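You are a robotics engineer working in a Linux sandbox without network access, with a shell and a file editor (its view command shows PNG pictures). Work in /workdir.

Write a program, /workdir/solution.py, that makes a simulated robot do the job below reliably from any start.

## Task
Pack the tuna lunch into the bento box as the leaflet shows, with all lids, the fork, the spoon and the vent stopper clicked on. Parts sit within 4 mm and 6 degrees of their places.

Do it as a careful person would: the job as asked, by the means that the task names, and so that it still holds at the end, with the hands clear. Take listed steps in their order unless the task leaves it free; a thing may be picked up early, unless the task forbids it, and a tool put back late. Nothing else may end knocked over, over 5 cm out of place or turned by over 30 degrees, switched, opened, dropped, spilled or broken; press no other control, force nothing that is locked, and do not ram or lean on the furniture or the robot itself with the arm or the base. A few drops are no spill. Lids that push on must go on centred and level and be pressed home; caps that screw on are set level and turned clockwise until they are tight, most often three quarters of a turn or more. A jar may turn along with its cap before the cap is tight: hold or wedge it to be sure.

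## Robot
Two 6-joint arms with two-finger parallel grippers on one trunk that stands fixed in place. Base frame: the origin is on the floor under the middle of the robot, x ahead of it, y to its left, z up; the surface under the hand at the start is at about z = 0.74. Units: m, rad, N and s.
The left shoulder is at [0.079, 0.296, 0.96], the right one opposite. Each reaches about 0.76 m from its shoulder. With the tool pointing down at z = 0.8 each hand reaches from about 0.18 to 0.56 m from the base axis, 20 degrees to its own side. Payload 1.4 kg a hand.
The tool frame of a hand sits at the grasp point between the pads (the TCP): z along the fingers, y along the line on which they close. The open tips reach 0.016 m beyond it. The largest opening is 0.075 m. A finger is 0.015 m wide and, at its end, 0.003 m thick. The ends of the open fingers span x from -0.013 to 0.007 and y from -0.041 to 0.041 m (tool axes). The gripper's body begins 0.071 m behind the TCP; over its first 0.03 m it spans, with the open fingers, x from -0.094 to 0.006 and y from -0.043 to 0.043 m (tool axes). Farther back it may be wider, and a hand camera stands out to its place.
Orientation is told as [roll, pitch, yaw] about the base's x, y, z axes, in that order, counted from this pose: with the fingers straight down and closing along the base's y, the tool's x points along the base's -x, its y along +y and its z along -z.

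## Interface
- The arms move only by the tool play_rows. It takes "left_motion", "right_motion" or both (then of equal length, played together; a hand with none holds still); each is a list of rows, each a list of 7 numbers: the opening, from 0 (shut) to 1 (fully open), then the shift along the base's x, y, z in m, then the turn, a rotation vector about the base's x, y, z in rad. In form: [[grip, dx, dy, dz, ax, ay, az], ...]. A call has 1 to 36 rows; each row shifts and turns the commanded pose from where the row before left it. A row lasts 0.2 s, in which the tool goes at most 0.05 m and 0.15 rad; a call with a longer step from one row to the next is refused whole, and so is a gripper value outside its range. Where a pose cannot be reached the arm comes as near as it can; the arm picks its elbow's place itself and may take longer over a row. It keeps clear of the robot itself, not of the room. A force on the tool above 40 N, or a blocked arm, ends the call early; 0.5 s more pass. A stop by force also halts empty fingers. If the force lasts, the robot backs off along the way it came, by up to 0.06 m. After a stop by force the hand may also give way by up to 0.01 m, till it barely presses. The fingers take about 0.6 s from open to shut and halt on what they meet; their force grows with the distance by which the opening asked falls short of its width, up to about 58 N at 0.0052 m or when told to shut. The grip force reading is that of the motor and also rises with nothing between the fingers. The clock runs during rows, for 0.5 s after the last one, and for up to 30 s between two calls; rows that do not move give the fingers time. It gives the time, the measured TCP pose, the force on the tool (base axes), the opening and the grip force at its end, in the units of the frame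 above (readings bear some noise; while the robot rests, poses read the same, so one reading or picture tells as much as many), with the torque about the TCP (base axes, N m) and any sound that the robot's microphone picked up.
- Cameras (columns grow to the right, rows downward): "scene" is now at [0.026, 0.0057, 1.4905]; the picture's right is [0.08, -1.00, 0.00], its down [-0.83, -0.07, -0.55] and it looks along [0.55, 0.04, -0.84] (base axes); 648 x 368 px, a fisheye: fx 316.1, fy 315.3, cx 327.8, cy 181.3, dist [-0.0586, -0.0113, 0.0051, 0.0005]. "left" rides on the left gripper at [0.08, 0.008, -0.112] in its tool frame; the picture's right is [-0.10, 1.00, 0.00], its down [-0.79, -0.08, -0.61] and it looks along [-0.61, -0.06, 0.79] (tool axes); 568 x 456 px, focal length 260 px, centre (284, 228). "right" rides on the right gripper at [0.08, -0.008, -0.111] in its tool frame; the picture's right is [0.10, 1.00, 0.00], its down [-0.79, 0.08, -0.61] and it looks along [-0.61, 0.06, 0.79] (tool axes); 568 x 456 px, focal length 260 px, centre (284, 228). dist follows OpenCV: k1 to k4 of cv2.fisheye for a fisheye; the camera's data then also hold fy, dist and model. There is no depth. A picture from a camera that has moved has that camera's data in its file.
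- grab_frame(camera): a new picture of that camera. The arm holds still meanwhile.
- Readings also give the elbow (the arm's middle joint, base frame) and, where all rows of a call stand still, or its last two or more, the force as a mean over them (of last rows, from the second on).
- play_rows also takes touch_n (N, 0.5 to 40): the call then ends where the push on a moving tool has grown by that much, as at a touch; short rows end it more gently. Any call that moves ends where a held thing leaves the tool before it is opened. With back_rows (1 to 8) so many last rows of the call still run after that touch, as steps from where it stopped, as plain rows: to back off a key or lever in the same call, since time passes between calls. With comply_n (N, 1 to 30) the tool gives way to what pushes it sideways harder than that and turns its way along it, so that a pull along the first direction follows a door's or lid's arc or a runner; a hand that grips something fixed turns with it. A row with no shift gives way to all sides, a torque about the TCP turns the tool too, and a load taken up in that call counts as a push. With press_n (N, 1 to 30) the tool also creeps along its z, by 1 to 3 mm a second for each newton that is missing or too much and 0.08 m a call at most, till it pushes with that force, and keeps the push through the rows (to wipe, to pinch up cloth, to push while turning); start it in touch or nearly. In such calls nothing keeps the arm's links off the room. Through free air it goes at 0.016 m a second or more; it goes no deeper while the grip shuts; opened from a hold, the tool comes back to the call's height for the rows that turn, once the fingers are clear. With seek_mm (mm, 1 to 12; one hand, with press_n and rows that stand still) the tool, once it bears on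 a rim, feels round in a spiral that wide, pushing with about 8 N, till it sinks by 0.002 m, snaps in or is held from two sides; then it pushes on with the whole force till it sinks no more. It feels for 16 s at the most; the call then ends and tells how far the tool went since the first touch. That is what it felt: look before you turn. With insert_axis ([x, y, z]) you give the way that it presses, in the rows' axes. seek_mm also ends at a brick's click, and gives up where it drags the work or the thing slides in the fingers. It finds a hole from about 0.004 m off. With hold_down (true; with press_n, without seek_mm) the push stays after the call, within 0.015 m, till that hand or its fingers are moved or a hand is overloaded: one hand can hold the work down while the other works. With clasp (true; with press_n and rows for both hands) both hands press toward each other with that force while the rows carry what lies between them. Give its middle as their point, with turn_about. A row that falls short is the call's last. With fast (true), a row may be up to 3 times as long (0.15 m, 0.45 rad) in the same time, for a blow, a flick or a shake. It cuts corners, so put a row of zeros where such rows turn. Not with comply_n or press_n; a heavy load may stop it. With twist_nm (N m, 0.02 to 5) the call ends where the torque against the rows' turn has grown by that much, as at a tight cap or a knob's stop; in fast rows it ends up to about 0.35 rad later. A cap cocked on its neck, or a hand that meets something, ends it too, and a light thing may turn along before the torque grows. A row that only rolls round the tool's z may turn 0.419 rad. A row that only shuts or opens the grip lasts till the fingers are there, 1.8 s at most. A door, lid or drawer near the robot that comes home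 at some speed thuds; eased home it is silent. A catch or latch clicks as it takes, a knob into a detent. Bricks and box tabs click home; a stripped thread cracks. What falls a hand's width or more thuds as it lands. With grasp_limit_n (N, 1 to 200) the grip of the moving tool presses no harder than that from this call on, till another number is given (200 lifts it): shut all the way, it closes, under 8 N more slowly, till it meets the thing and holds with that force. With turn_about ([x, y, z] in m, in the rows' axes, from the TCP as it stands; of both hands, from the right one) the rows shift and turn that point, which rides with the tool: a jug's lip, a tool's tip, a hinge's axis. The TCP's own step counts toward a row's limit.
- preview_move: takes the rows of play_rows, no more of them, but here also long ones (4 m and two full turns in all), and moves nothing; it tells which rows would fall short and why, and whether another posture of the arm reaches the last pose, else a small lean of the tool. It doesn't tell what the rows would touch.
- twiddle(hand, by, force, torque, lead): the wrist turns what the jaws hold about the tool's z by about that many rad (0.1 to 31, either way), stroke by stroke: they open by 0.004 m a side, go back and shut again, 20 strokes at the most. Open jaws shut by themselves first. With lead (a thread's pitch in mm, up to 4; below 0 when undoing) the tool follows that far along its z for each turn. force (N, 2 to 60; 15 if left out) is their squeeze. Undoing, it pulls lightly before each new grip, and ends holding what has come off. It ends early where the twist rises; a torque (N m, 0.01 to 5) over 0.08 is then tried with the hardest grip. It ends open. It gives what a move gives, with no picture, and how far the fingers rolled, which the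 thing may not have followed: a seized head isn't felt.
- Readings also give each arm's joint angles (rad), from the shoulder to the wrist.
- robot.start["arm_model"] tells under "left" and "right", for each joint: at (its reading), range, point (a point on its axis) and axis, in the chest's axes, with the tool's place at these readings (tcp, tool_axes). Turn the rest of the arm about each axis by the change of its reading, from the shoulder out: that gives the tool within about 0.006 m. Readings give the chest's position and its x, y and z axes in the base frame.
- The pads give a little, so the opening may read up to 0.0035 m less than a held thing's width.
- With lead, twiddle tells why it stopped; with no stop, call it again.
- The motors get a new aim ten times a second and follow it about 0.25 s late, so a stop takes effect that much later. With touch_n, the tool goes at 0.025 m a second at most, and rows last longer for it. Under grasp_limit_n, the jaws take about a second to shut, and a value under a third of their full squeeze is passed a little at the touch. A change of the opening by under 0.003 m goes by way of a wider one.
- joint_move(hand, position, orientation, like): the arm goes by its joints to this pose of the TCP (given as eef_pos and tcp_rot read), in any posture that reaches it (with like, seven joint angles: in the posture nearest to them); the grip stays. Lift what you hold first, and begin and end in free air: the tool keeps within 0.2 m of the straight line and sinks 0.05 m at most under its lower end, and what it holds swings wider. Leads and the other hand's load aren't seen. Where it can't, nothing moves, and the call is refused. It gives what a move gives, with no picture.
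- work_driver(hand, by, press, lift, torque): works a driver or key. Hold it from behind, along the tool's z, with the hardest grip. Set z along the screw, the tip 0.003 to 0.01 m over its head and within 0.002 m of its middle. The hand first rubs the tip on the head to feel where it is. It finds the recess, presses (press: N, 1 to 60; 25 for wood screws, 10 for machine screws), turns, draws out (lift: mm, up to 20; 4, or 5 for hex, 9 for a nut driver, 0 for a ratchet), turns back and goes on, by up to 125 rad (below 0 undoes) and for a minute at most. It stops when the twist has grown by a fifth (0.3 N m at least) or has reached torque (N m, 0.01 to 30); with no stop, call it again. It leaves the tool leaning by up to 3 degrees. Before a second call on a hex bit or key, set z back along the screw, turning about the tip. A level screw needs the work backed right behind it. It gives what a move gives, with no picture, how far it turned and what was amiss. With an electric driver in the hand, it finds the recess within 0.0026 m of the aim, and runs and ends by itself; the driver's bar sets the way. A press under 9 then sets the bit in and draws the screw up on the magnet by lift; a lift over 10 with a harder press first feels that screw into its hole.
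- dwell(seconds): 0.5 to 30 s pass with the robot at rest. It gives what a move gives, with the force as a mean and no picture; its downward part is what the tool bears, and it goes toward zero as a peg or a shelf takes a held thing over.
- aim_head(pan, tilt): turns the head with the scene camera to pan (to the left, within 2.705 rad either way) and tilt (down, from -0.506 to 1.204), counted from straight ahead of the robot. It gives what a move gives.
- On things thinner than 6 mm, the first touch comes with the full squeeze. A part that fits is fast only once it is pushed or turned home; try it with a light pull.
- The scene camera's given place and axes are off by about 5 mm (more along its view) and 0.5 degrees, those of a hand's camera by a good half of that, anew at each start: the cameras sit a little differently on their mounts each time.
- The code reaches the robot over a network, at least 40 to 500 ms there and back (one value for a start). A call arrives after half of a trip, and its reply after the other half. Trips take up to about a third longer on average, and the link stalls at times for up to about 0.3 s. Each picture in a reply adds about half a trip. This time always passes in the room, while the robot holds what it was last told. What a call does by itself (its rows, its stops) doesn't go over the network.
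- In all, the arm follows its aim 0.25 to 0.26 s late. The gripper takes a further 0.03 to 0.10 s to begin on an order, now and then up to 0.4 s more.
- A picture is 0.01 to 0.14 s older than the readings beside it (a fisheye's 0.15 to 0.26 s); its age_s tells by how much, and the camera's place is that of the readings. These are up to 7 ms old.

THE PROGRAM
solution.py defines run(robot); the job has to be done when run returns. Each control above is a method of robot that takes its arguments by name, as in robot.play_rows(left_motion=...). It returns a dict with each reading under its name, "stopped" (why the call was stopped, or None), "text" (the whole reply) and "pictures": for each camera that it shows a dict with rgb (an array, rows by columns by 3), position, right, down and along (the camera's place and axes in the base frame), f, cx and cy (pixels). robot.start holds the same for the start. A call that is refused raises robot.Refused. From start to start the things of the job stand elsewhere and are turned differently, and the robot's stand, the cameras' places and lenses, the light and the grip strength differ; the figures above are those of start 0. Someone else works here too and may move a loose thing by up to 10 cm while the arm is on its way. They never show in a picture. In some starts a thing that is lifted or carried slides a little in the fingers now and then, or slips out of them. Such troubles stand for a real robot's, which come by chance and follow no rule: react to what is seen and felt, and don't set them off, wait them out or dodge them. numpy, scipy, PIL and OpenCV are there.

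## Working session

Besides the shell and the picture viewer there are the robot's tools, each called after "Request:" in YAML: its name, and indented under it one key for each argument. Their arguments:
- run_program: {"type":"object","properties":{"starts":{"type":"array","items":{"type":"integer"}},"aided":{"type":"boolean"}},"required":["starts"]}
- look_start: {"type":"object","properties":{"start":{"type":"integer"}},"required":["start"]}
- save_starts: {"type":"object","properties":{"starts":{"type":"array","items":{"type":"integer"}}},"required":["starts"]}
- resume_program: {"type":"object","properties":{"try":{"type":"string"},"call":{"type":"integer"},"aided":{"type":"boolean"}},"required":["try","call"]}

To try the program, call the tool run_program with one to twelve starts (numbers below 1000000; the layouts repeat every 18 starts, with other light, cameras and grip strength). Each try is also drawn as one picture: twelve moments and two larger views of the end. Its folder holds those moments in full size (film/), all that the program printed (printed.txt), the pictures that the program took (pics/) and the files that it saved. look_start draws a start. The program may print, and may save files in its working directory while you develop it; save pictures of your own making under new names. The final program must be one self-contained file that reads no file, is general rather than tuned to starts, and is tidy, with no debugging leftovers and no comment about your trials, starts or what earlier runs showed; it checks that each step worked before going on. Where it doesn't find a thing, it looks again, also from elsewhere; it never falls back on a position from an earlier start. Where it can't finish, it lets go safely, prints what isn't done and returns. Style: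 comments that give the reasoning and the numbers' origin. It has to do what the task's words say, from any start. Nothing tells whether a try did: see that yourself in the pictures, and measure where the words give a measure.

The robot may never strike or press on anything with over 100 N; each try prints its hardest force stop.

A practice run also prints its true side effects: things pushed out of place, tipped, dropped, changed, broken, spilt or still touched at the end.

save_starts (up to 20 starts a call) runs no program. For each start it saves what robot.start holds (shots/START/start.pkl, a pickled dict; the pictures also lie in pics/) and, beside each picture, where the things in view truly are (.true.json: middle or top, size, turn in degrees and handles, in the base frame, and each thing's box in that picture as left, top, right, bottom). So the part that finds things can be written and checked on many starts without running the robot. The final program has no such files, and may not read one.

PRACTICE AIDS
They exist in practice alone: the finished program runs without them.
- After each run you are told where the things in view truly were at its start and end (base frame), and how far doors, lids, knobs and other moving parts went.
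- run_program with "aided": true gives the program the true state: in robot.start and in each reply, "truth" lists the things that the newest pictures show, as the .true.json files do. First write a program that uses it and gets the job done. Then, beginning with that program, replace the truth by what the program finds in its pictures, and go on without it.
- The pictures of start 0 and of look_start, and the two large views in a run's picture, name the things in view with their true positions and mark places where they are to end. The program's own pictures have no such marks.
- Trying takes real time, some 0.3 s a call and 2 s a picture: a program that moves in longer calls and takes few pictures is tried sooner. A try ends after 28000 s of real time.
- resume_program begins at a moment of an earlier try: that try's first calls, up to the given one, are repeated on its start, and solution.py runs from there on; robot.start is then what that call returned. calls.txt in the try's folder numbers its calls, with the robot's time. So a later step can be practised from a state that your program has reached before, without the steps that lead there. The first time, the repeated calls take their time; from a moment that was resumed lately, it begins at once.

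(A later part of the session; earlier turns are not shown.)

```bash
cd /workdir && wc -l src/* && cat src/a_geom.py src/b1_solid.py src/b2_parts.py src/c_kin.py
```

```text
    96 src/a_geom.py
   134 src/b1_solid.py
   117 src/b2_parts.py
    61 src/c_kin.py
   232 src/d1_vision.py
   187 src/d2_search.py
   164 src/e_belief.py
   160 src/f_grasp.py
   256 src/g_plan.py
   221 src/h_arm.py
   307 src/i_eyes.py
   593 src/j_job.py
     8 src/z_head.txt
  2536 total
import collections
import functools
import itertools
import re

import cv2
import numpy as np
from scipy.spatial import ConvexHull
from scipy.spatial.distance import cdist
from scipy.spatial.transform import Rotation

cv2.setNumThreads(1)
MM = 0.001
DEG = np.pi / 180
UP = np.array([0.0, 0.0, 1.0])
TABLE = 0.74
WALL = -0.61  # the room's right wall can be as near as this y
FINGERS_DOWN = np.diag([-1.0, 1.0, -1.0])


# ---------------------------------------------------------------- poses (4 x 4 matrices)

def unit(v):
    return v / np.maximum(np.linalg.norm(v, axis=-1, keepdims=True), 1e-12)


def norm(v):
    return np.linalg.norm(v, axis=-1)


def turn(vector):
    return cv2.Rodrigues(np.asarray(vector, float))[0]


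def turn_vector(R):
    return Rotation.from_matrix(R).as_rotvec()


def pose(R=np.eye(3), p=(0, 0, 0)):
    T = np.eye(4)
    T[:3, :3], T[:3, 3] = R, p
    return T


def flat(x=0.0, y=0.0, z=0.0, yaw=0.0):
    return pose(turn([0, 0, yaw]), (x, y, z))


def inv(T):
    return pose(T[:3, :3].T, -T[:3, :3].T @ T[:3, 3])


def apply(T, points):
    return np.asarray(points) @ T[:3, :3].T + T[:3, 3]


def shifted(T, by):
    return pose(T[:3, :3], T[:3, 3] + by)


def twist(x, about=np.zeros(3)):
    """The motion that turns by x[3:] about a point and shifts by x[:3]."""
    R = turn(x[3:])
    return pose(R, x[:3] + about - R @ about)


def difference(A, B):
    """Shift and turn vector that lead from pose B to pose A."""
    return np.r_[A[:3, 3] - B[:3, 3], turn_vector(A[:3, :3] @ B[:3, :3].T)]


def moved(T, x):
    return pose(turn(x[3:]) @ T[:3, :3], T[:3, 3] + x[:3])


def yaw_of(T):
    return np.arctan2(T[1, 0], T[0, 0])


def tilt_of(T):
    return np.arccos(np.clip(T[2, 2], -1, 1))


def wrap(angle):
    return (angle + np.pi) % (2 * np.pi) - np.pi


def hand_pose(p, yaw=0.0, lean=0.0):
    """Fingers down, then pointing ahead by `lean` about their closing line, then turned by `yaw`."""
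    return pose(turn([0, 0, yaw]) @ turn([0, -lean, 0]) @ FINGERS_DOWN, p)


def tool_reading(reply, hand):
    R = Rotation.from_euler("xyz", reply[hand + "_tcp_rot"]).as_matrix() @ FINGERS_DOWN
    return pose(R, reply[hand + "_eef_pos"])


# ---------------------------------------------------------------- shapes built of upright prisms

def oblong(a, b, radius=0.0, at=(0, 0)):
    """Outline with half sides a and b, anticlockwise."""
    if radius <= 0:
        return np.array([[a, -b], [a, b], [-a, b], [-a, -b]], float) + at
    corners = []
    for k, (sx, sy) in enumerate(((1, 1), (-1, 1), (-1, -1), (1, -1))):
        t = (k + np.linspace(0, 1, 5)) * np.pi / 2
        corners.append(np.c_[sx * (a - radius) + radius * np.cos(t), sy * (b - radius) + radius * np.sin(t)])
    return np.vstack(corners) + at


def oval(a, b=None, at=(0, 0), sides=32):
    t = np.arange(sides) * 2 * np.pi / sides
    return np.c_[a * np.cos(t), (b or a) * np.sin(t)] / np.cos(np.pi / sides) ** 0.5 + at


def side_normals(outline):
    along = unit(np.roll(outline, -1, 0) - outline)
    return np.c_[along[:, 1], -along[:, 0], np.zeros(len(along))]


def ray_span(planes, starts, directions):
    """Distances at which rays enter and leave a convex body."""
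    rate = directions @ planes[0].T
    t = (planes[1] - starts @ planes[0].T) / np.where(np.abs(rate) < 1e-9, 1e-9, rate)
    return np.where(rate <= -1e-9, t, -9).max(1), np.where(rate > -1e-9, t, 9).min(1)


# Kinds of edge: a sharp one, a line on a round side, the foot of an inner wall, a rim with food behind it.
RIM, FLANK, HOLLOW, BRIM = range(4)


class Solid:
    """A convex prism (given in mm), perhaps hollow from the top, with points along its edges."""

    def __init__(self, colour, outline, bottom, top, bevel=0.0, inner=None, floor=0.0,
                 weight=1.0, filled=False, foot_bevel=None, axes=np.eye(3), step=3.0):
        self.colour = colour
        outline = np.array(outline, float)
        self.body = self._planes(outline, bottom, top, axes)
        self.cavity = None if inner is None else self._planes(inner, floor, top + 100, axes)
        self.corners = np.vstack([np.c_[outline, np.full(len(outline), z)] for z in (bottom, top)]) @ axes.T * MM
        self.filling = np.c_[inner, np.full(len(inner), top)] * MM if filled else None
        self.middle = self.corners.mean(0)
        self.radius = norm(self.corners - self.middle).max()
        rows = []

        def add(a, b, normal1, normal2, kind, rounding=bevel):
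            length = norm(b - a)
            count = max(1, round(length / step))
            for share in (np.arange(count) + 0.5) / count:
                vectors = np.array([(a + (b - a) * share) * MM, (b - a) / length, normal1, normal2]) @ axes.T
                rows.append(np.r_[vectors.ravel(), kind, rounding * MM, weight * length / count / 3])

        for ring, sign, low in ((outline, 1, bottom), (inner, -1, floor)):
            if ring is None or not weight:
                continue
            normals = side_normals(ring) * sign
            for i, (a, b) in enumerate(zip(ring, np.roll(ring, -1, 0))):
                add(np.r_[a, top], np.r_[b, top], normals[i], UP, BRIM if filled and sign < 0 else RIM)
                sharp = normals[i - 1] @ normals[i] < 0.7
                if sign > 0:
                    add(np.r_[a, low], np.r_[b, low], normals[i], -UP, RIM, bevel if foot_bevel is None else foot_bevel)
                    add(np.r_[a, low], np.r_[a, top], normals[i - 1], normals[i], RIM if sharp else FLANK)
                elif not filled:
                    add(np.r_[a, low], np.r_[b, low], normals[i], UP, HOLLOW)
        self.edges = np.array(rows).reshape(-1, 15)

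    @staticmethod
    def _planes(outline, bottom, top, axes):
        normals = side_normals(outline)
        return np.vstack([normals, UP, -UP]) @ axes.T, np.r_[(normals[:, :2] * outline).sum(1), top, -bottom] * MM

    def depth(self, starts, directions, lengths):
        """Distance at which each ray first passes through material (inf if it doesn't)."""
        result = np.full(len(starts), np.inf)
        to_middle = self.middle - starts
        nearest = np.clip((to_middle * directions).sum(1), 0, lengths)
        k = np.flatnonzero(((to_middle - directions * nearest[:, None]) ** 2).sum(1) < self.radius ** 2)
        if len(k):
            enter, leave = ray_span(self.body, starts[k], directions[k])
            enter, leave = np.maximum(enter, 0), np.minimum(leave, lengths[k])
            through = leave - enter
            if self.cavity is not None:
                a, b = ray_span(self.cavity, starts[k], directions[k])
                a, b = np.maximum(a, enter), np.minimum(b, leave)
                through -= np.maximum(b - a, 0)
                enter = np.where((b > a) & (a <= enter + 1e-6), b, enter)
            result[k] = np.where(through > 0.3 * MM, enter, np.inf)
        return result

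    def distance(self, points):
        """About how far points lie outside the material (below zero: inside)."""
        outside = (points @ self.body[0].T - self.body[1]).max(1)
        if self.cavity is None:
            return outside
        return np.maximum(outside, (self.cavity[1] - points @ self.cavity[0].T).min(1))


class Shape:
    """A rigid thing made of solids. Its origin is the middle of the face that it stands on."""

    def __init__(self, *solids, only_outline=False):
        self.solids, self.only_outline = solids, only_outline
        self.edges = np.vstack([s.edges for s in solids])
        self.colours = np.concatenate([np.full(len(s.edges), s.colour) for s in solids])
        self.corners = np.vstack([s.corners for s in solids])
        self.low, self.high = self.corners.min(0), self.corners.max(0)
        self.middle = (self.low + self.high) / 2
        self.radius = norm(self.corners - self.middle).max()

    def distance(self, points):
        return np.min([s.distance(points) for s in self.solids], axis=0)


def cast(things, starts, directions, lengths):
    """First hit of rays on a list of (shape, pose): its distance, its colour and which thing it is."""
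    best, colour, which = np.full(len(starts), np.inf), np.full(len(starts), -1), np.full(len(starts), -1)
    for i, (shape, T) in enumerate(things):
        to_middle = apply(T, shape.middle) - starts
        nearest = np.clip((to_middle * directions).sum(1), 0, lengths)
        k = np.flatnonzero(((to_middle - directions * nearest[:, None]) ** 2).sum(1) < shape.radius ** 2)
        if not len(k):
            continue
        local = (starts[k] - T[:3, 3]) @ T[:3, :3], directions[k] @ T[:3, :3], lengths[k]
        for solid in shape.solids:
            depth = solid.depth(*local)
            nearer = depth < best[k]
            best[k[nearer]], colour[k[nearer]], which[k[nearer]] = depth[nearer], solid.colour, i
    return best, colour, which


# ---------------------------------------------------------------- the parts (mm, measured from close-up pictures)

TEAL, BLUE, PURPLE, RED, ORANGE, YELLOW, GREEN, LIME, RUST, WHITE, DARK, WOOD, BAMBOO = range(13)


def box_shape():
    solids = [Solid(TEAL, oblong(128, 88, 6), 0, 62, 1.2, oblong(125, 85, 3), 4)]
    solids += [Solid(TEAL, oval(24, at=(x, -49)), 4, 13, 0, oval(21.5, at=(x, -49)), 4) for x in (-78, 0, 78)]
    for s in (-1, 1):
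        solids += [Solid(TEAL, oblong(1.2, 15, at=(78 + s * 27.7, 37)), 4, 13),
                   Solid(TEAL, oblong(15, 1.2, at=(78, 37 + s * 27.7)), 4, 13),
                   Solid(TEAL, oblong(1.2, 10, at=(-48 + s * 52.7, 37)), 4, 25.5),
                   Solid(TEAL, oblong(1.5, 3, at=(30 + s * 3.5, 82)), 4, 49)]
        for t in (-1, 1):
            solids += [Solid(TEAL, oblong(4, 1.2, at=(-48 + s * 40, 37 + t * 29.7)), 4, 25.5),
                       Solid(TEAL, oblong(3, 1.5, at=(s * 122, -12 + t * 3.5)), 4, 49)]
    return Shape(*solids)


def lid_shape():
    solids = [Solid(WHITE, oblong(130.8, 90.8, 6), 0, 11), Solid(TEAL, oblong(44.7, 6.8, 3.9), 11, 35, 3.4),
              Solid(DARK, oval(4.3, at=(100, 0), sides=16), 10.8, 11.1, weight=2)]
    for x, y in itertools.product((-54, 12), (-55, 55)):
        solids.append(Solid(WHITE, oblong(3.8, 6.7, at=(x, y)), 11, 15.5, step=2))
        solids += [Solid(WHITE, oblong(3.8, 1.1, at=(x, y + side)), 11, 22.5, step=2) for side in (-7.8, 7.8)]
    return Shape(*solids)


def cap_shape(colour, outline, inner, height):
    """A lid that is hollow from below, 7 mm deep."""
    return Shape(Solid(colour, outline, -height, 0, 0, inner, -7, axes=np.diag([1, -1, -1])))


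def cutlery_shape(*head):
    return Shape(Solid(LIME, oblong(42.4, 6, at=(-22.3, 0)), 0, 8, 1.5), *head, only_outline=True)


def anticlockwise(outline):
    outline = np.array(outline, float)
    return outline if cv2.contourArea(np.float32(outline), True) > 0 else outline[::-1]


def finger_shape(gap):
    """The two fingers in the tool frame at an opening in mm, as the hand's camera sees them."""
    along_x, along_y = np.array([[0, 0, 1.0], [1, 0, 0], [0, 1, 0]]), np.array([[1.0, 0, 0], [0, 0, -1], [0, 1, 0]])
    solids = []
    for s in (-1, 1):
        for (z0, thick0), (z1, thick1) in itertools.pairwise(((16, 3.1), (0, 5.6), (-20, 10.9), (-45, 22), (-70, 22))):
            face = np.array([(0, z0), (thick0, z0), (thick1, z1), (0, z1)]) * [s, 1] + [s * gap / 2, 0]
            solids.append(Solid(DARK, anticlockwise(face), 4.3 if z0 >= 0 else -45, 5.3, axes=along_x,
                                weight=z0 >= 0, step=1.2))
        solids.append(Solid(DARK, anticlockwise([(4.8, 16), (-6, 16), (-32, -20), (4.8, -20)]),
                            *sorted((-s * gap / 2, -s * (gap / 2 + 1))), axes=along_y, step=1.5))
    return Shape(*solids, only_outline=True)


SHAPES = {
    "box": box_shape(),
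    "long divider": Shape(Solid(WHITE, oblong(123.6, 1.5), 0, 51.7, 0.3),
                          *[Solid(WHITE, oblong(1.4, 3, at=(30 + s * 3.5, 4.5)), 0, 45.5) for s in (-1, 1)]),
    "short divider": Shape(Solid(WHITE, oblong(46.6, 1.5), 0, 51.7, 0.3)),
    "ice pack": Shape(Solid(BLUE, oblong(50, 27, 3.6), 0, 15.7, 1.8)),
    "tub": Shape(Solid(WHITE, oblong(50, 27, 5), 0, 31.5, 0, oblong(48.4, 25.4, 3.4), 26, filled=True)),
    "tub lid": cap_shape(RED, oblong(52.4, 29.4, 5.6), oblong(50.5, 27.5, 3.7), 9.7),
    "crackers": Shape(Solid(ORANGE, oblong(25, 25), 0, 43.8, 1)),
    "lid": lid_shape(),
    "spoon": cutlery_shape(Solid(LIME, oval(23.4, 15, at=(41.4, 0)), 6.4, 6.7)),
    "fork": cutlery_shape(Solid(LIME, [(20, -5.8), (32, -11), (40, -11), (40, 11), (32, 11), (20, 5.8)], 5.1, 5.5),
                          *[Solid(LIME, oblong(12.2, 1.55, at=(52.2, y)), 5.1, 5.5) for y in (-9.4, -3.1, 3.1, 9.4)]),
    "stopper": Shape(Solid(RUST, oval(7.8), 5, 16.5, 0.3, step=1.5), Solid(RUST, oval(4, sides=16), 0, 5, step=1.5)),
}
POTS = {"mayonnaise pot": YELLOW, "celery pot": GREEN, "onion pot": PURPLE}
for pot, pot_colour in POTS.items():
    SHAPES[pot] = Shape(Solid(pot_colour, oval(19.7), 0, 39.5, 0, oval(18.6), 34, filled=True, foot_bevel=0.7))
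    SHAPES[pot + " lid"] = cap_shape(pot_colour, oval(22.75), oval(20.5), 9.8)

# Where each part goes, in the leaflet's order: on which part and at what pose (mm); how many equal
# ways round it fits; how high above its seat it first meets its guides; whether it clicks.
Seat = collections.namedtuple("Seat", "base pose turns entry clicks")
ROUND = 24  # round things are tried every 15 degrees


def seat(base, x, y, z, turns, entry, clicks=False, yaw=0.0):
    return Seat(base, flat(x * MM, y * MM, z * MM, yaw), turns, entry * MM, clicks)


SEATS = {"long divider": seat("box", 0, -12, 4, 1, 46.5),
         "short divider": seat("box", 30, 37.3, 4, 2, 46.5, yaw=np.pi / 2),
         "ice pack": seat("box", -48, 37, 4, 2, 21.5),
         "tub": seat("box", -48, 37, 20, 2, 6),
         "tub lid": seat("tub", 0, 0, 24.8, 2, 7, True),
         **{pot: seat("box", x, -49, 4, ROUND, 9) for pot, x in zip(POTS, (-78, 0, 78))},
         **{pot + " lid": seat(pot, 0, 0, 32.8, ROUND, 7, True) for pot in POTS},
         "crackers": seat("box", 78, 37, 4, 4, 9),
         "lid": seat("box", 0, 0, 54.5, 1, 7.5, True),
         "spoon": seat("lid", 0, 55, 15, 1, 7.5, True),
         "fork": seat("lid", 0, -55, 15, 1, 7.5, True),
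         "stopper": seat("lid", 100, 0, 6, ROUND, 5, True)}
DIVIDERS, CUTLERY = ("long divider", "short divider"), ("spoon", "fork")


def turns_of(name):
    return SEATS[name].turns if name in SEATS else 1


def stance(name, tilt=0.0, toward=0.0):
    """A part turned about its axis and then tipped over, with its middle over the origin and its lowest point at zero."""
    R = turn([0, tilt, 0]) @ turn([0, 0, toward])
    middle = R @ (SHAPES[name].middle * [0, 0, 1])
    return pose(R, (-middle[0], -middle[1], -(SHAPES[name].corners @ R[2]).min()))


def flipped(name, T, axis):
    """A part's pose after half a turn about one of its own axes."""
    return T @ twist(np.r_[0, 0, 0, np.pi * np.eye(3)[axis]], SHAPES[name].middle)

# ---------------------------------------------------------------- arm kinematics

class Kinematics:
    """Closed-form model of one arm, with its lengths and ranges taken from robot.start.

    Angles: azimuth, then shoulder, elbow and wrist pitch in that vertical plane, the wrist's
    swing out of the plane, and the roll about the tool's z.
    """

    def __init__(self, start, hand):
        model = start["arm_model"][hand]
        used = [0, 1, 3, 4, 5, 6]  # the third entry is a stand-in without any range
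        points = np.array(model["point"])[used] + start["chest position"]
        axes, at = np.array(model["axis"])[used], np.array(model["at"])[used]
        tool = np.array(model["tool_axes"])
        wrist = points[5] + axes[5] * ((points[4] - points[5]) @ axes[5])
        self.foot = np.r_[points[0, :2], points[1, 2]]
        self.offset = norm(points[1] - self.foot)
        self.upper, self.fore, self.link = norm(np.diff([*points[1:4], wrist], axis=0))
        self.tcp = tool @ (np.array(model["tcp"]) + start["chest position"] - wrist)
        forearm = points[3] - points[2]
        crank = np.arctan2(norm(forearm[:2]), forearm[2]) - at[1] - at[2]
        zero = np.array([0, 0, crank, -crank, -np.pi / 2, 0])
        self.low, self.high = np.array(model["range"])[used].T + zero
        self.low[0], self.high[0] = -2.0, 2.0  # nothing of the job lies behind the robot

    def chain(self, q):
        """Tool pose, and axis and a point of each joint."""
        out, side = np.array([np.cos(q[0]), np.sin(q[0]), 0]), np.array([-np.sin(q[0]), np.cos(q[0]), 0])
        links = [np.sin(a) * out + np.cos(a) * UP for a in np.cumsum(q[1:4])]
        points = np.cumsum([self.foot, self.offset * out, self.upper * links[0],
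                            self.fore * links[1], self.link * links[2], np.zeros(3)], axis=0)
        across = np.cross(side, links[2])
        z = np.cos(q[4]) * links[2] + np.sin(q[4]) * side
        x = np.cos(q[5]) * across + np.sin(q[5]) * np.cross(z, across)
        R = np.array([x, np.cross(z, x), z]).T
        return pose(R, points[5] + R @ self.tcp), np.array([UP, side, side, side, -across, z]), points

    def angles(self, T, offsets=0.0):
        """Joint angles (less offsets) for tool poses (..., 4, 4), and how far inside all limits they are."""
        x, z = T[..., :3, 0], T[..., :3, 2]
        wrist = T[..., :3, 3] - T[..., :3, :3] @ self.tcp - self.foot
        azimuth = np.arctan2(wrist[..., 1], wrist[..., 0])
        c, s = np.cos(azimuth), np.sin(azimuth)
        side = np.stack([-s, c, 0 * c], -1)
        pitch = np.arctan2(c * z[..., 0] + s * z[..., 1], z[..., 2]) % (2 * np.pi)
        across = np.stack([c * np.cos(pitch), s * np.cos(pitch), -np.sin(pitch)], -1)
        roll = np.arctan2((x * np.cross(z, across)).sum(-1), (x * across).sum(-1))
        out = norm(wrist[..., :2]) - self.offset - self.link * np.sin(pitch)
        up = wrist[..., 2] - self.link * np.cos(pitch)
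        bend = (out ** 2 + up ** 2 - self.upper ** 2 - self.fore ** 2) / (2 * self.upper * self.fore)
        elbow = np.arccos(np.clip(bend, -1, 1))
        shoulder = np.arctan2(out, up) - np.arctan2(self.fore * np.sin(elbow), self.upper + self.fore * np.cos(elbow))
        swing = np.arcsin(np.clip((z * side).sum(-1), -1, 1))
        q = np.stack([azimuth, shoulder, elbow, pitch - shoulder - elbow, swing, roll], -1) - offsets
        room = np.minimum(q - self.low, self.high - q)
        # An almost straight elbow bends a lot for very little reach, so its room is counted by reach.
        room[..., 2] = np.minimum(room[..., 2], 1.2 * (np.cos(max(self.low[2], 0)) - bend))
        return q, room.min(-1)
```

```bash
cd /workdir && cat src/d1_vision.py src/d2_search.py
```

```text
# ---------------------------------------------------------------- seeing: fitting a shape's edges to a picture

# Hue (degrees), its half range, and the saturation from which a pixel begins and fully counts.
# Wood has a hue near 32 and a saturation up to 0.5, so the warm colours need more than that.
HUES = {TEAL: (185, 24, 0.12, 0.24), BLUE: (215, 16, 0.25, 0.45), PURPLE: (303, 34, 0.15, 0.3),
        RED: (0, 12, 0.3, 0.5), ORANGE: (28, 11, 0.55, 0.75), YELLOW: (46, 10, 0.5, 0.7),
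        GREEN: (104, 24, 0.2, 0.4), LIME: (85, 22, 0.3, 0.5), RUST: (15, 12, 0.5, 0.72), WOOD: (32, 14, 0.2, 0.3)}


def ramp(value, low, high):
    return np.clip((value - low) / (high - low), 0, 1)


def colour_cast(picture):
    """A camera's tint, from what is grey: walls and robot, or the gripper's body in a hand camera."""
    rows = cv2.blur(picture["rgb"].astype(np.float32), (5, 5))[0 if picture.get("model") == "fisheye" else 310:]
    pixels = rows[(rows.min(2) > 15) & (rows.max(2) < 235)]
    tints, cast_ = pixels / pixels.mean(1, keepdims=True), np.ones(3, np.float32)
    for width in (0.15, 0.08):
        near = np.abs(tints - cast_).max(1) < width
        cast_ = np.median(tints[near], axis=0) if near.sum() > 500 else cast_
    return cast_


class View:
    """One picture, with its lens and how well each pixel matches each colour."""

    def __init__(self, picture, tint=np.float32(1)):
        self.lens = {k: v for k, v in picture.items() if k != "rgb"}
        u, _, v = np.linalg.svd(np.array([picture[k] for k in ("right", "down", "along")], float).T)
        self.given = pose(u @ v, picture["position"])
        self.image = cv2.GaussianBlur(picture["rgb"].astype(np.float32) / tint, (0, 0), 0.6)
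        self.fisheye = picture.get("model") == "fisheye"
        self.width = self.image.shape[1]
        # The gripper's body fills a hand camera's picture from row 300 down.
        self.height = self.image.shape[0] if self.fisheye else 300
        self.hsv = cv2.cvtColor(self.image / 255, cv2.COLOR_RGB2HSV)
        self.maps = {}

    def project(self, points):
        lens = self.lens
        xy = points[..., :2] / np.maximum(points[..., 2:], 1e-3)
        if self.fisheye:
            r = np.maximum(norm(xy), 1e-9)
            angle = np.arctan(r)
            xy = xy * (angle * np.polyval([*lens["dist"][::-1], 1], angle ** 2) / r)[..., None]
        # The given centre counts from a pixel's corner, OpenCV from its middle.
        return xy * [lens["f"], lens.get("fy", lens["f"])] + [lens["cx"] - 0.5, lens["cy"] - 0.5]

    def rays(self, pixels):
        lens = self.lens
        xy = (np.asarray(pixels, float) + 0.5 - [lens["cx"], lens["cy"]]) / [lens["f"], lens.get("fy", lens["f"])]
        if self.fisheye:
            xy = cv2.fisheye.undistortPoints(xy[:, None], np.eye(3), np.array(lens["dist"], float))[:, 0]
        return unit(np.c_[xy, np.ones(len(xy))])

    def holds(self, pixels, margin=3):
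        u, v = pixels[..., 0], pixels[..., 1]
        return (u > margin) & (u < self.width - 1 - margin) & (v > margin) & (v < self.height - 1 - margin)

    def likeness(self, colour):
        if colour not in self.maps:
            hue, saturation, value = cv2.split(self.hsv)
            if colour == WHITE:
                # In shade a white face takes on the colours around it, but less of the wood's own hue.
                match = ramp(saturation - 0.12 * ramp(hue, 38, 50), 0.36, 0.18) * ramp(value, 0.12, 0.3)
            elif colour == DARK:
                match = ramp(saturation, 0.4, 0.2) * ramp(value, 0.55, 0.35)
            elif colour == BAMBOO:
                # The boards are 4 degrees of hue yellower than the table, also in shade.
                wood = self.likeness(WOOD)
                hue = cv2.medianBlur(hue, 5) - np.clip(np.percentile(np.r_[hue[wood > 0.9], 30], 20), 28, 30.5)
                match = wood * ramp(hue, 1.2, 3.2) * ramp(hue, 12, 8)
            else:
                middle, half, low, high = HUES[colour]
                match = ramp(np.abs((hue - middle + 180) % 360 - 180), half * 1.2, half * 0.7) * ramp(saturation, low, high)
            self.maps[colour] = match.astype(np.float32)
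        return self.maps[colour]


def sample(image, pixels):
    pixels = pixels.astype(np.float32)
    return cv2.remap(image, pixels[..., 0], pixels[..., 1], cv2.INTER_LINEAR, borderMode=cv2.BORDER_REPLICATE)


def edge_points(shape, T, k=slice(None)):
    """A shape's edge points in the camera's frame, moved to where a rounded edge appears to lie."""
    edges = shape.edges[k]
    points, along, normal1, normal2 = (edges[:, i:i + 3] @ T[:3, :3].T for i in (0, 3, 6, 9))
    points += T[:3, 3]
    kind, to_eye = edges[:, 12], unit(-points)
    facing1, facing2 = (normal1 * to_eye).sum(1), (normal2 * to_eye).sum(1)
    outline = ((facing1 > 0) != (facing2 > 0)) & (kind != HOLLOW)
    outward = unit(np.cross(along, to_eye))
    outward *= np.sign((outward * (normal1 + normal2)).sum(1))[:, None]
    corner = unit(normal1 + normal2)
    rounded = points + (edges[:, 13] * (kind == RIM))[:, None] * (
        np.where(outline[:, None], outward, corner) - normal1 - normal2)
    shown = (outline | ((facing1 > 0) & (facing2 > 0) & (kind != FLANK))) & (points[:, 2] > 0.03)
    shown &= np.abs((along * to_eye).sum(1)) < 0.97
    # The light comes from above, so at a top edge the top face is the brighter side.
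    lit = ((kind == RIM) & (edges[:, 11] > 0.9) & (facing2 > 0.3)) * np.sign((normal1 * outward).sum(1))
    grazing = np.where(outline, np.maximum(facing1, facing2), np.minimum(facing1, facing2)) < 0.25
    grazing |= kind == BRIM
    return dict(point=rounded, start=points + 0.3 * MM * corner, along=along, outward=outward, outline=outline,
                shown=shown, lit=lit, grazing=grazing, weight=edges[:, 14], colour=shape.colours[k])


def visible_edges(view, shape, T, others):
    """The edge points that nothing hides, with their pixels and the colour expected beyond them."""
    e = edge_points(shape, T)
    e["index"], e["pixel"] = np.arange(len(shape.edges)), view.project(e["point"])
    k = np.flatnonzero(e["shown"] & view.holds(e["pixel"]))
    things = [(shape, T), *others]
    k = k[np.isinf(cast(things, e["start"][k], unit(-e["start"][k]), norm(e["start"][k]))[0])]
    e = {name: values[k] for name, values in e.items()}
    beyond = cast(things, np.zeros((len(k), 3)), unit(e["point"] + 1.5 * MM * e["outward"]), np.full(len(k), 2.0))[1]
    e["contrast"] = e["outline"] & (beyond != e["colour"])
    e["tangent"] = unit(view.project(e["point"] + 1e-4 * e["along"]) - e["pixel"])
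    normal = e["tangent"][:, ::-1] * [1, -1]
    e["normal"] = normal * np.sign(((view.project(e["point"] + 1e-4 * e["outward"]) - e["pixel"]) * normal).sum(1))[:, None]
    return {name: values[e["contrast"]] for name, values in e.items()} if shape.only_outline else e


def edge_candidates(view, e, reach):
    """For each edge point the four likeliest steps in the picture across it: offset (px) and quality."""
    offsets = np.arange(-reach - 3, reach + 4.0)
    pixels = e["pixel"][:, None] + e["normal"][:, None] * offsets[None, :, None]
    lines = [sample(view.image, pixels + e["tangent"][:, None] * side) for side in (-1.2, 0, 1.2)]
    mean = sum(lines) / 3
    slope = np.pad((mean[:, 2:] - mean[:, :-2]) / 2, ((0, 0), (1, 1), (0, 0)))
    across = np.sqrt((slope ** 2).sum(2))
    lengthwise = (((lines[2] - lines[0])[:, 3:-3] / 2.4) ** 2).sum(2)
    here, before, after = across[:, 3:-3], across[:, 2:-4], across[:, 4:-2]
    position = offsets[3:-3] + np.clip(0.5 * (before - after) / np.minimum(before - 2 * here + after, -1e-6), -0.5, 0.5)
    relative = here / (np.sqrt((mean[:, 3:-3] ** 2).sum(2)) + 30)
    strongest = cv2.dilate(across, np.ones((1, 7), np.uint8))[:, 3:-3]
    # A good step is a peak, stands out of the grain, runs along the edge and is no halo of a stronger one.
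    quality = ((here > before) & (here >= after)) * relative ** 2 / (relative ** 2 + 0.025 ** 2)
    quality *= here ** 2 / (here ** 2 + 4 * lengthwise + 1e-6) * np.clip(1.6 * here / (strongest + 1e-6), 0, 1) ** 2
    shading = np.where(slope[:, 3:-3].sum(2) * e["lit"][:, None] > 0, 0.06, 0.6)
    for colour in np.unique(e["colour"]):
        k = e["colour"] == colour
        match = sample(view.likeness(colour), pixels[k])
        inside, outside = np.maximum(match[:, 1:-5], match[:, :-6]), np.minimum(match[:, 5:-1], match[:, 6:])
        grazing = e["grazing"][k, None]  # a face seen that flat mirrors the table instead of showing its colour
        least = np.where(grazing, 0.25, 0.05)
        quality[k] *= np.where(e["contrast"][k, None], least + (1 - least) * np.clip(inside - outside, 0, 1),
                               shading[k] * np.where(grazing, np.maximum(inside, outside), np.minimum(inside, outside)))
    quality *= view.holds(pixels[:, 3:-3], 2)
    best = np.argsort(-quality, 1)[:, :4]
    return np.take_along_axis(position, best, 1), np.take_along_axis(quality, best, 1)


def edge_jacobian(view, e, centre):
    """How far (px) each edge point moves across its edge for a shift, and a turn about `centre`."""
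    rate = np.stack([((view.project(e["point"] + 1e-5 * axis) - e["pixel"]) * e["normal"]).sum(1) / 1e-5
                     for axis in np.eye(3)], 1)
    return np.c_[rate, np.cross(e["point"] - centre, rate)]


def consensus(J, position, quality, weight, prior, covariance, tries):
    """The motion that brings most edge points onto candidates, sought from several random beginnings."""
    rng = np.random.default_rng(0)
    root = np.linalg.cholesky(covariance)
    A, position, quality, weight = (np.float32(a) for a in (J @ root, position - (J @ prior)[:, None], quality, weight))
    n = A.shape[1]
    outer = (A[:, :, None] * A[:, None]).reshape(len(A), -1)
    gain = 0.25  # neighbouring points share their errors, so four count as one

    def step(Z, width):
        miss = position - (Z @ A.T)[..., None]
        share = quality / (1 + (miss / width) ** 2) ** 2
        total = share.sum(2)
        w, residual = weight * total / (total + 0.15), (share * miss).sum(2) / (total + 1e-9)
        H = (w @ outer).reshape(-1, n, n) * (gain / width ** 2) + np.eye(n)
        change = np.linalg.solve(H, ((w * residual) @ A * (gain / width ** 2) - Z)[..., None])[..., 0]
        merit = gain * (weight * np.log1p(total / 0.15)).sum(1) - 0.5 * (Z * Z).sum(1)
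        return np.float32(Z + change), merit, w, residual

    Z = np.float32(rng.normal(size=(tries, n)) * 0.8)
    Z[0] = 0
    for width in np.geomspace(max(0.8 * np.sqrt(np.median((A * A).sum(1))), 1.5), 1.2, 8 if tries > 1 else 3):
        Z = step(Z, width)[0]
    for _ in range(2 if tries > 1 else 0):
        # Thin walls give look-alike edges close together: try again along the weakly fixed directions.
        Z = Z[np.argsort(-step(Z, 1.2)[1])[:max(1, tries // 4)]]
        w = step(Z[:1], 1.2)[2][0]
        spread = np.linalg.cholesky(np.linalg.inv((w @ outer).reshape(n, n) / (9 * w.sum() + 1e-6) + np.eye(n)))
        Z = np.float32(np.vstack([Z, Z[:1] + rng.normal(size=(tries - len(Z), n)) @ spread.T * 0.7]))
        for width in (3, 2, 1.5, 1.2, 1.2):
            Z[1:] = step(Z[1:], width)[0]
    Z = Z[[np.argmax(step(Z, 1.0)[1])]]
    for _ in range(3):
        Z, _, w, residual = step(Z, 0.9)
    return prior + root @ Z[0], w[0], residual[0]


class Fit:
    """A shape's pose in a camera's frame, fitted to the picture from a guess.

    `covariance` is that of the guess, for a shift and a turn about the shape's middle.
    """

    def __init__(self, view, shape, guess, covariance, others=(), tries=12):
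        self.T, self.score, self.length, self.merit = guess, 0.0, 0.0, -99.0
        centre, x, reach = apply(guess, shape.middle), np.zeros(6), None
        while reach != 3:
            e = visible_edges(view, shape, self.T, others)
            if len(e["pixel"]) < 8:
                self.score = 0.0
                return
            J = edge_jacobian(view, e, centre + x[:3])
            if reach is None:
                spread = np.sqrt(np.percentile(((J @ covariance) * J).sum(1), 80))
                reach, prior, trust = int(np.clip(2.5 * spread, 5, 45)), x, covariance
            else:
                reach = max(3, round(reach / 2.7))
                near = J.T @ J / len(J) / (reach / 2.5) ** 2
                trust = np.linalg.inv(np.linalg.inv(covariance) + near)
                prior = trust @ near @ x
            position, quality = edge_candidates(view, e, reach)
            x, w, self.residual = consensus(J, position + (J @ x)[:, None], quality, e["weight"], prior, trust,
                                            tries if reach > 4 else 1)
            self.T = twist(x, centre) @ guess
        self.edges, self.w, self.information = e, w, (J.T * w) @ J
        self.length = e["weight"].sum() * 3 * MM
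        self.score = w.sum() / e["weight"].sum()
        self.surprise = np.sqrt(x @ np.linalg.solve(covariance, x))
        self.merit = w.sum() - 0.3 * e["weight"].sum()  # edge points found beyond chance; for comparing rival fits



# ---------------------------------------------------------------- seeing: searching a picture for a silhouette

def on_plane(view, camera, pixels, height):
    """Where the rays through these pixels meet a level plane."""
    rays = view.rays(pixels) @ camera[:3, :3].T
    return camera[:3, 3] + rays * ((height - camera[2, 3]) / np.minimum(rays[:, 2], -1e-3))[:, None]


def stencils(view, shape, T, scale):
    """For each colour of a shape its silhouette and a ring around that, with the window's corner."""
    corner = np.floor(view.project(apply(T, shape.corners)).min(0) * scale) - 4
    size = np.ceil(view.project(apply(T, shape.corners)).max(0) * scale) + 5 - corner

    def painted(*bodies):
        canvas = np.zeros(np.int32(size[::-1]), np.uint8)
        for points in bodies:
            hull = cv2.convexHull(np.float32(view.project(apply(T, points)) * scale - corner))
            cv2.fillConvexPoly(canvas, np.int32(hull * 16), 255, cv2.LINE_AA, 4)
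        return np.float32(canvas) / 255

    result = {}
    for colour in {s.colour for s in shape.solids} - {DARK}:
        solids = [s for s in shape.solids if s.colour == colour]
        inside = painted(*[s.corners for s in solids if s.radius > 0.2 * solids[0].radius]) ** 2
        ring = cv2.dilate(inside, cv2.getStructuringElement(cv2.MORPH_ELLIPSE, (7, 7))) - np.sqrt(inside)
        if solids[0].filling is not None and T[:3, 2] @ T[:3, 3] < 0:
            inside *= 1 - 0.9 * painted(solids[0].filling) ** 4
        result[colour] = inside / inside.sum(), np.maximum(ring, 0) / np.maximum(ring, 0).sum()
    return result, corner


def alike(name, A, B, angle):
    """Whether two poses of a part are turned the same way, as far as its symmetry lets that be told."""
    turns, R = turns_of(name), A[:3, :3].T @ B[:3, :3]
    return tilt_of(R) < angle and (turns == ROUND or abs(wrap(yaw_of(R) * turns)) < angle * turns)


def flips(name, T):
    """The poses that differ for the job but give about the same silhouette."""
    return [T] + [flipped(name, T, axis) for axis in range(0 if name == "short divider" else 3 if turns_of(name) == 1 else 1)]


class Search:
    """Looks for things by their colour and silhouette in one picture."""

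    PAD = 200

    def __init__(self, view, camera, fine=False):
        self.view, self.camera, self.maps = view, camera, {}
        self.scale = 1.0 if view.fisheye or fine else 0.5

    def _map(self, colour):
        if colour not in self.maps:
            match = self.view.likeness(colour)[:self.view.height]
            if self.scale != 1:
                match = cv2.GaussianBlur(match, (0, 0), 0.8)[::2, ::2]
            self.maps[colour] = np.pad(match, self.PAD)
        return self.maps[colour]

    def erase(self, shape, T):
        """Take a thing that is accounted for out of the picture, so that nothing else is matched to it."""
        for colour in {s.colour for s in shape.solids} | {WHITE, RUST}:  # blurred borders look white or rusty
            for solid in shape.solids:
                points = apply(inv(self.camera) @ T, solid.corners)
                if (points[:, 2] > 0.03).all() and (solid.colour == colour or shape is not SHAPES["box"]):
                    hull = cv2.convexHull(np.int32(np.round(self.view.project(points) * self.scale + self.PAD)))
                    cv2.fillConvexPoly(self._map(colour), hull, 0)
                    cv2.polylines(self._map(colour), [hull], True, 0, 3)

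    def match(self, shape, T, reach):
        """Slide a silhouette by up to `reach` pixels; gives the best score and the pose that goes with it."""
        seen = inv(self.camera) @ T
        pixels = self.view.project(apply(seen, shape.corners)) * self.scale
        limit = np.array([self.view.width, self.view.height]) * self.scale
        if (pixels < reach + 6 - self.PAD).any() or (pixels > limit + self.PAD - reach - 6).any():
            return 0.0, T
        masks, corner = stencils(self.view, shape, seen, self.scale)
        u, v = np.int32(corner) + self.PAD - reach
        total = 0
        for colour, (inside, ring) in masks.items():
            window = np.s_[v:v + len(ring) + 2 * reach, u:u + ring.shape[1] + 2 * reach]
            total += cv2.matchTemplate(self._map(colour)[window], inside - ring, cv2.TM_CCORR) / len(masks)
        _, score, _, at = cv2.minMaxLoc(total)
        middle = apply(T, shape.middle)
        pixel = self.view.project(apply(seen, shape.middle)) + (np.array(at) - reach) / self.scale
        return score, shifted(T, on_plane(self.view, self.camera, [pixel], middle[2])[0] - middle)

    def polish(self, shape, T, axes, steps):
        """Turn a silhouette about these axes by ever smaller steps (degrees) while that makes it fit better."""
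        best = self.match(shape, T, 4)
        for step, axis in itertools.product(steps, axes):
            about, T = apply(best[1], shape.middle), best[1]
            best = max([best] + [self.match(shape, twist(np.r_[0, 0, 0, axis * a * DEG], about) @ T, 4) for a in (-step, step)],
                       key=lambda t: t[0])
        return best

    def find(self, name, avoid=(), height=TABLE + 0.005, near=None, ways=(np.eye(4),)):
        """The best (score, pose) for a part that lies in one of these ways, within the arms' reach."""
        shape, step = SHAPES[name], 40
        grid = np.stack(np.meshgrid(np.arange(step / 2, self.view.width * self.scale, step),
                                    np.arange(step / 2, self.view.height * self.scale, step)), -1).reshape(-1, 2)
        colour = min(s.colour for s in shape.solids)  # the most telling of its colours
        present = cv2.dilate(cv2.blur(self._map(colour), (3, 3)), np.ones((step + 6, step + 6), np.uint8))
        grid = grid[present[np.int32(grid[:, 1]) + self.PAD, np.int32(grid[:, 0]) + self.PAD] > 0.3]
        found, turns = [], 1 if name in CUTLERY else max(turns_of(name), 2)
        for place in on_plane(self.view, self.camera, grid / self.scale, height) if len(grid) else []:
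            if within_reach(place, 0.07) and (near is None or norm(place[:2] - near[:2]) < 0.2):
                found += [self.match(shape, flat(*place, yaw * np.pi / 12) @ way, step // 2 + 1)
                          for way in ways for yaw in range(24 // turns)]
        found = [T for score, T in sorted(found, key=lambda t: -t[0]) if score > 0.1 and self._plausible(name, T, avoid)]
        return max((self.polish(shape, T, [UP], (6, 2)) for T in found[:4]), key=lambda t: t[0], default=(0.0, None))

    def tumbled(self, name, place, levels):
        """The five poses that best explain the silhouette of a part that lies any way up near a place."""
        shape, turns, found = SHAPES[name], max(turns_of(name), 2), []
        pixel = self.view.project(apply(inv(self.camera), place))
        ways = [stance(name, tilt * DEG, k * np.pi / 6) for tilt in (30, 60, 90) for k in range(max(12 // turns, 1))]
        for level, way in itertools.product(levels, [stance(name), *ways]):
            x, y, _ = on_plane(self.view, self.camera, [pixel], level + apply(way, shape.middle)[2])[0]
            found += [self.match(shape, flat(x, y, level, yaw * np.pi / 12) @ way, 24)
                      for yaw in range(24 // turns if way[2, 2] == 1 else 24)]
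        best = []
        for _, T in sorted(found, key=lambda t: -t[0]):
            if len(best) < 5 and not any(alike(name, B, other, 0.6) for other in best for B in flips(name, T)):
                best.append(T)
        return [self.polish(shape, T, np.eye(3), (10, 5, 2))[1] for T in best]

    def _plausible(self, name, T, avoid):
        """Within reach, not rejected before, and not a drawing: the leaflet has neither wood nor box near it."""
        pixel = self.view.project(apply(inv(self.camera), T[:3, 3])) * self.scale
        (u, v), half = np.int32(pixel) + self.PAD, int(8 + 500 * SHAPES[name].radius)
        wood = self._map(WOOD)[max(v - half, 0):v + half, max(u - half, 0):u + half].mean()
        return (within_reach(T[:3, 3]) and (wood > 0.15 or T[0, 3] < 0.55)
                and all(norm(T[:2, 3] - place[:2]) > 0.025 for place in avoid))


def within_reach(point, margin=0.0):
    x, y = point[0], point[1]
    return min(x - 0.15, y - WALL - 0.05, 0.74 - np.hypot(x - 0.079, abs(y) - 0.296)) > -margin


class Ground:
    """A map of the table top: where a board (10 mm thick) lies on it, and where it was seen to be bare."""

    CELL, CORNER, SIZE = 0.003, np.array([0.1, -0.8]), (250, 560)

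    def __init__(self):
        self.board, self.bare = np.zeros(self.SIZE, bool), np.zeros(self.SIZE, bool)
        cells = np.moveaxis(np.indices(self.SIZE), 0, -1)
        self.points = np.dstack([cells * self.CELL + self.CORNER, np.full(self.SIZE, TABLE + 0.007)])

    def update(self, view, camera):
        seen = apply(inv(camera), self.points)
        pixels = view.project(seen)
        wood = cv2.erode(view.likeness(WOOD), np.ones((3, 3), np.uint8))
        shown = view.holds(pixels) & (seen[..., 2] > 0.03) & (sample(wood, pixels) > 0.7)
        shown &= norm(seen) < (2.0 if view.fisheye else 0.28)
        self.board[shown] = sample(view.likeness(BAMBOO), pixels)[shown] > 0.5
        # The rack's stands are of the board's own wood; they show only by their sharp shading.
        light = np.log(cv2.GaussianBlur(view.hsv[..., 2], (0, 0), 0.8) + 0.02)
        rough = cv2.morphologyEx(light, cv2.MORPH_GRADIENT, np.ones((3, 3), np.uint8))
        self.bare[shown] = sample(rough, pixels)[shown] < 0.2

    def at(self, layer, points):
        cells = np.clip(np.round((points[..., :2] - self.CORNER) / self.CELL).astype(int), 0, np.array(self.SIZE) - 1)
        return layer[cells[..., 0], cells[..., 1]]

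    def height(self, points):
        return TABLE + 0.01 * self.at(self.board, points)

    def _outline(self, shape, T):
        cells = (apply(T, shape.corners)[:, 1::-1] - self.CORNER[::-1]) / self.CELL
        return cv2.convexHull(np.int32(np.round(cells)))

    def free_spots(self, things, lifted=None):
        """For each cell, the radius of the bare and level patch around it. The place of a `lifted` thing counts as bare."""
        bare, board = np.uint8(self.bare), np.uint8(self.board)
        if lifted:
            cv2.fillConvexPoly(bare, self._outline(*lifted), 1)
            cv2.polylines(bare, [self._outline(*lifted)], True, 1, 7)
            cv2.fillConvexPoly(board, self._outline(*lifted), int(lifted[1][2, 3] > TABLE + 0.005))
        for shape, T in things:
            cv2.fillConvexPoly(bare, self._outline(shape, T), 0)
        bare[cv2.morphologyEx(cv2.medianBlur(board, 7), cv2.MORPH_GRADIENT, np.ones((3, 3), np.uint8)) > 0] = 0
        return cv2.distanceTransform(bare, cv2.DIST_L2, 5) * self.CELL
```

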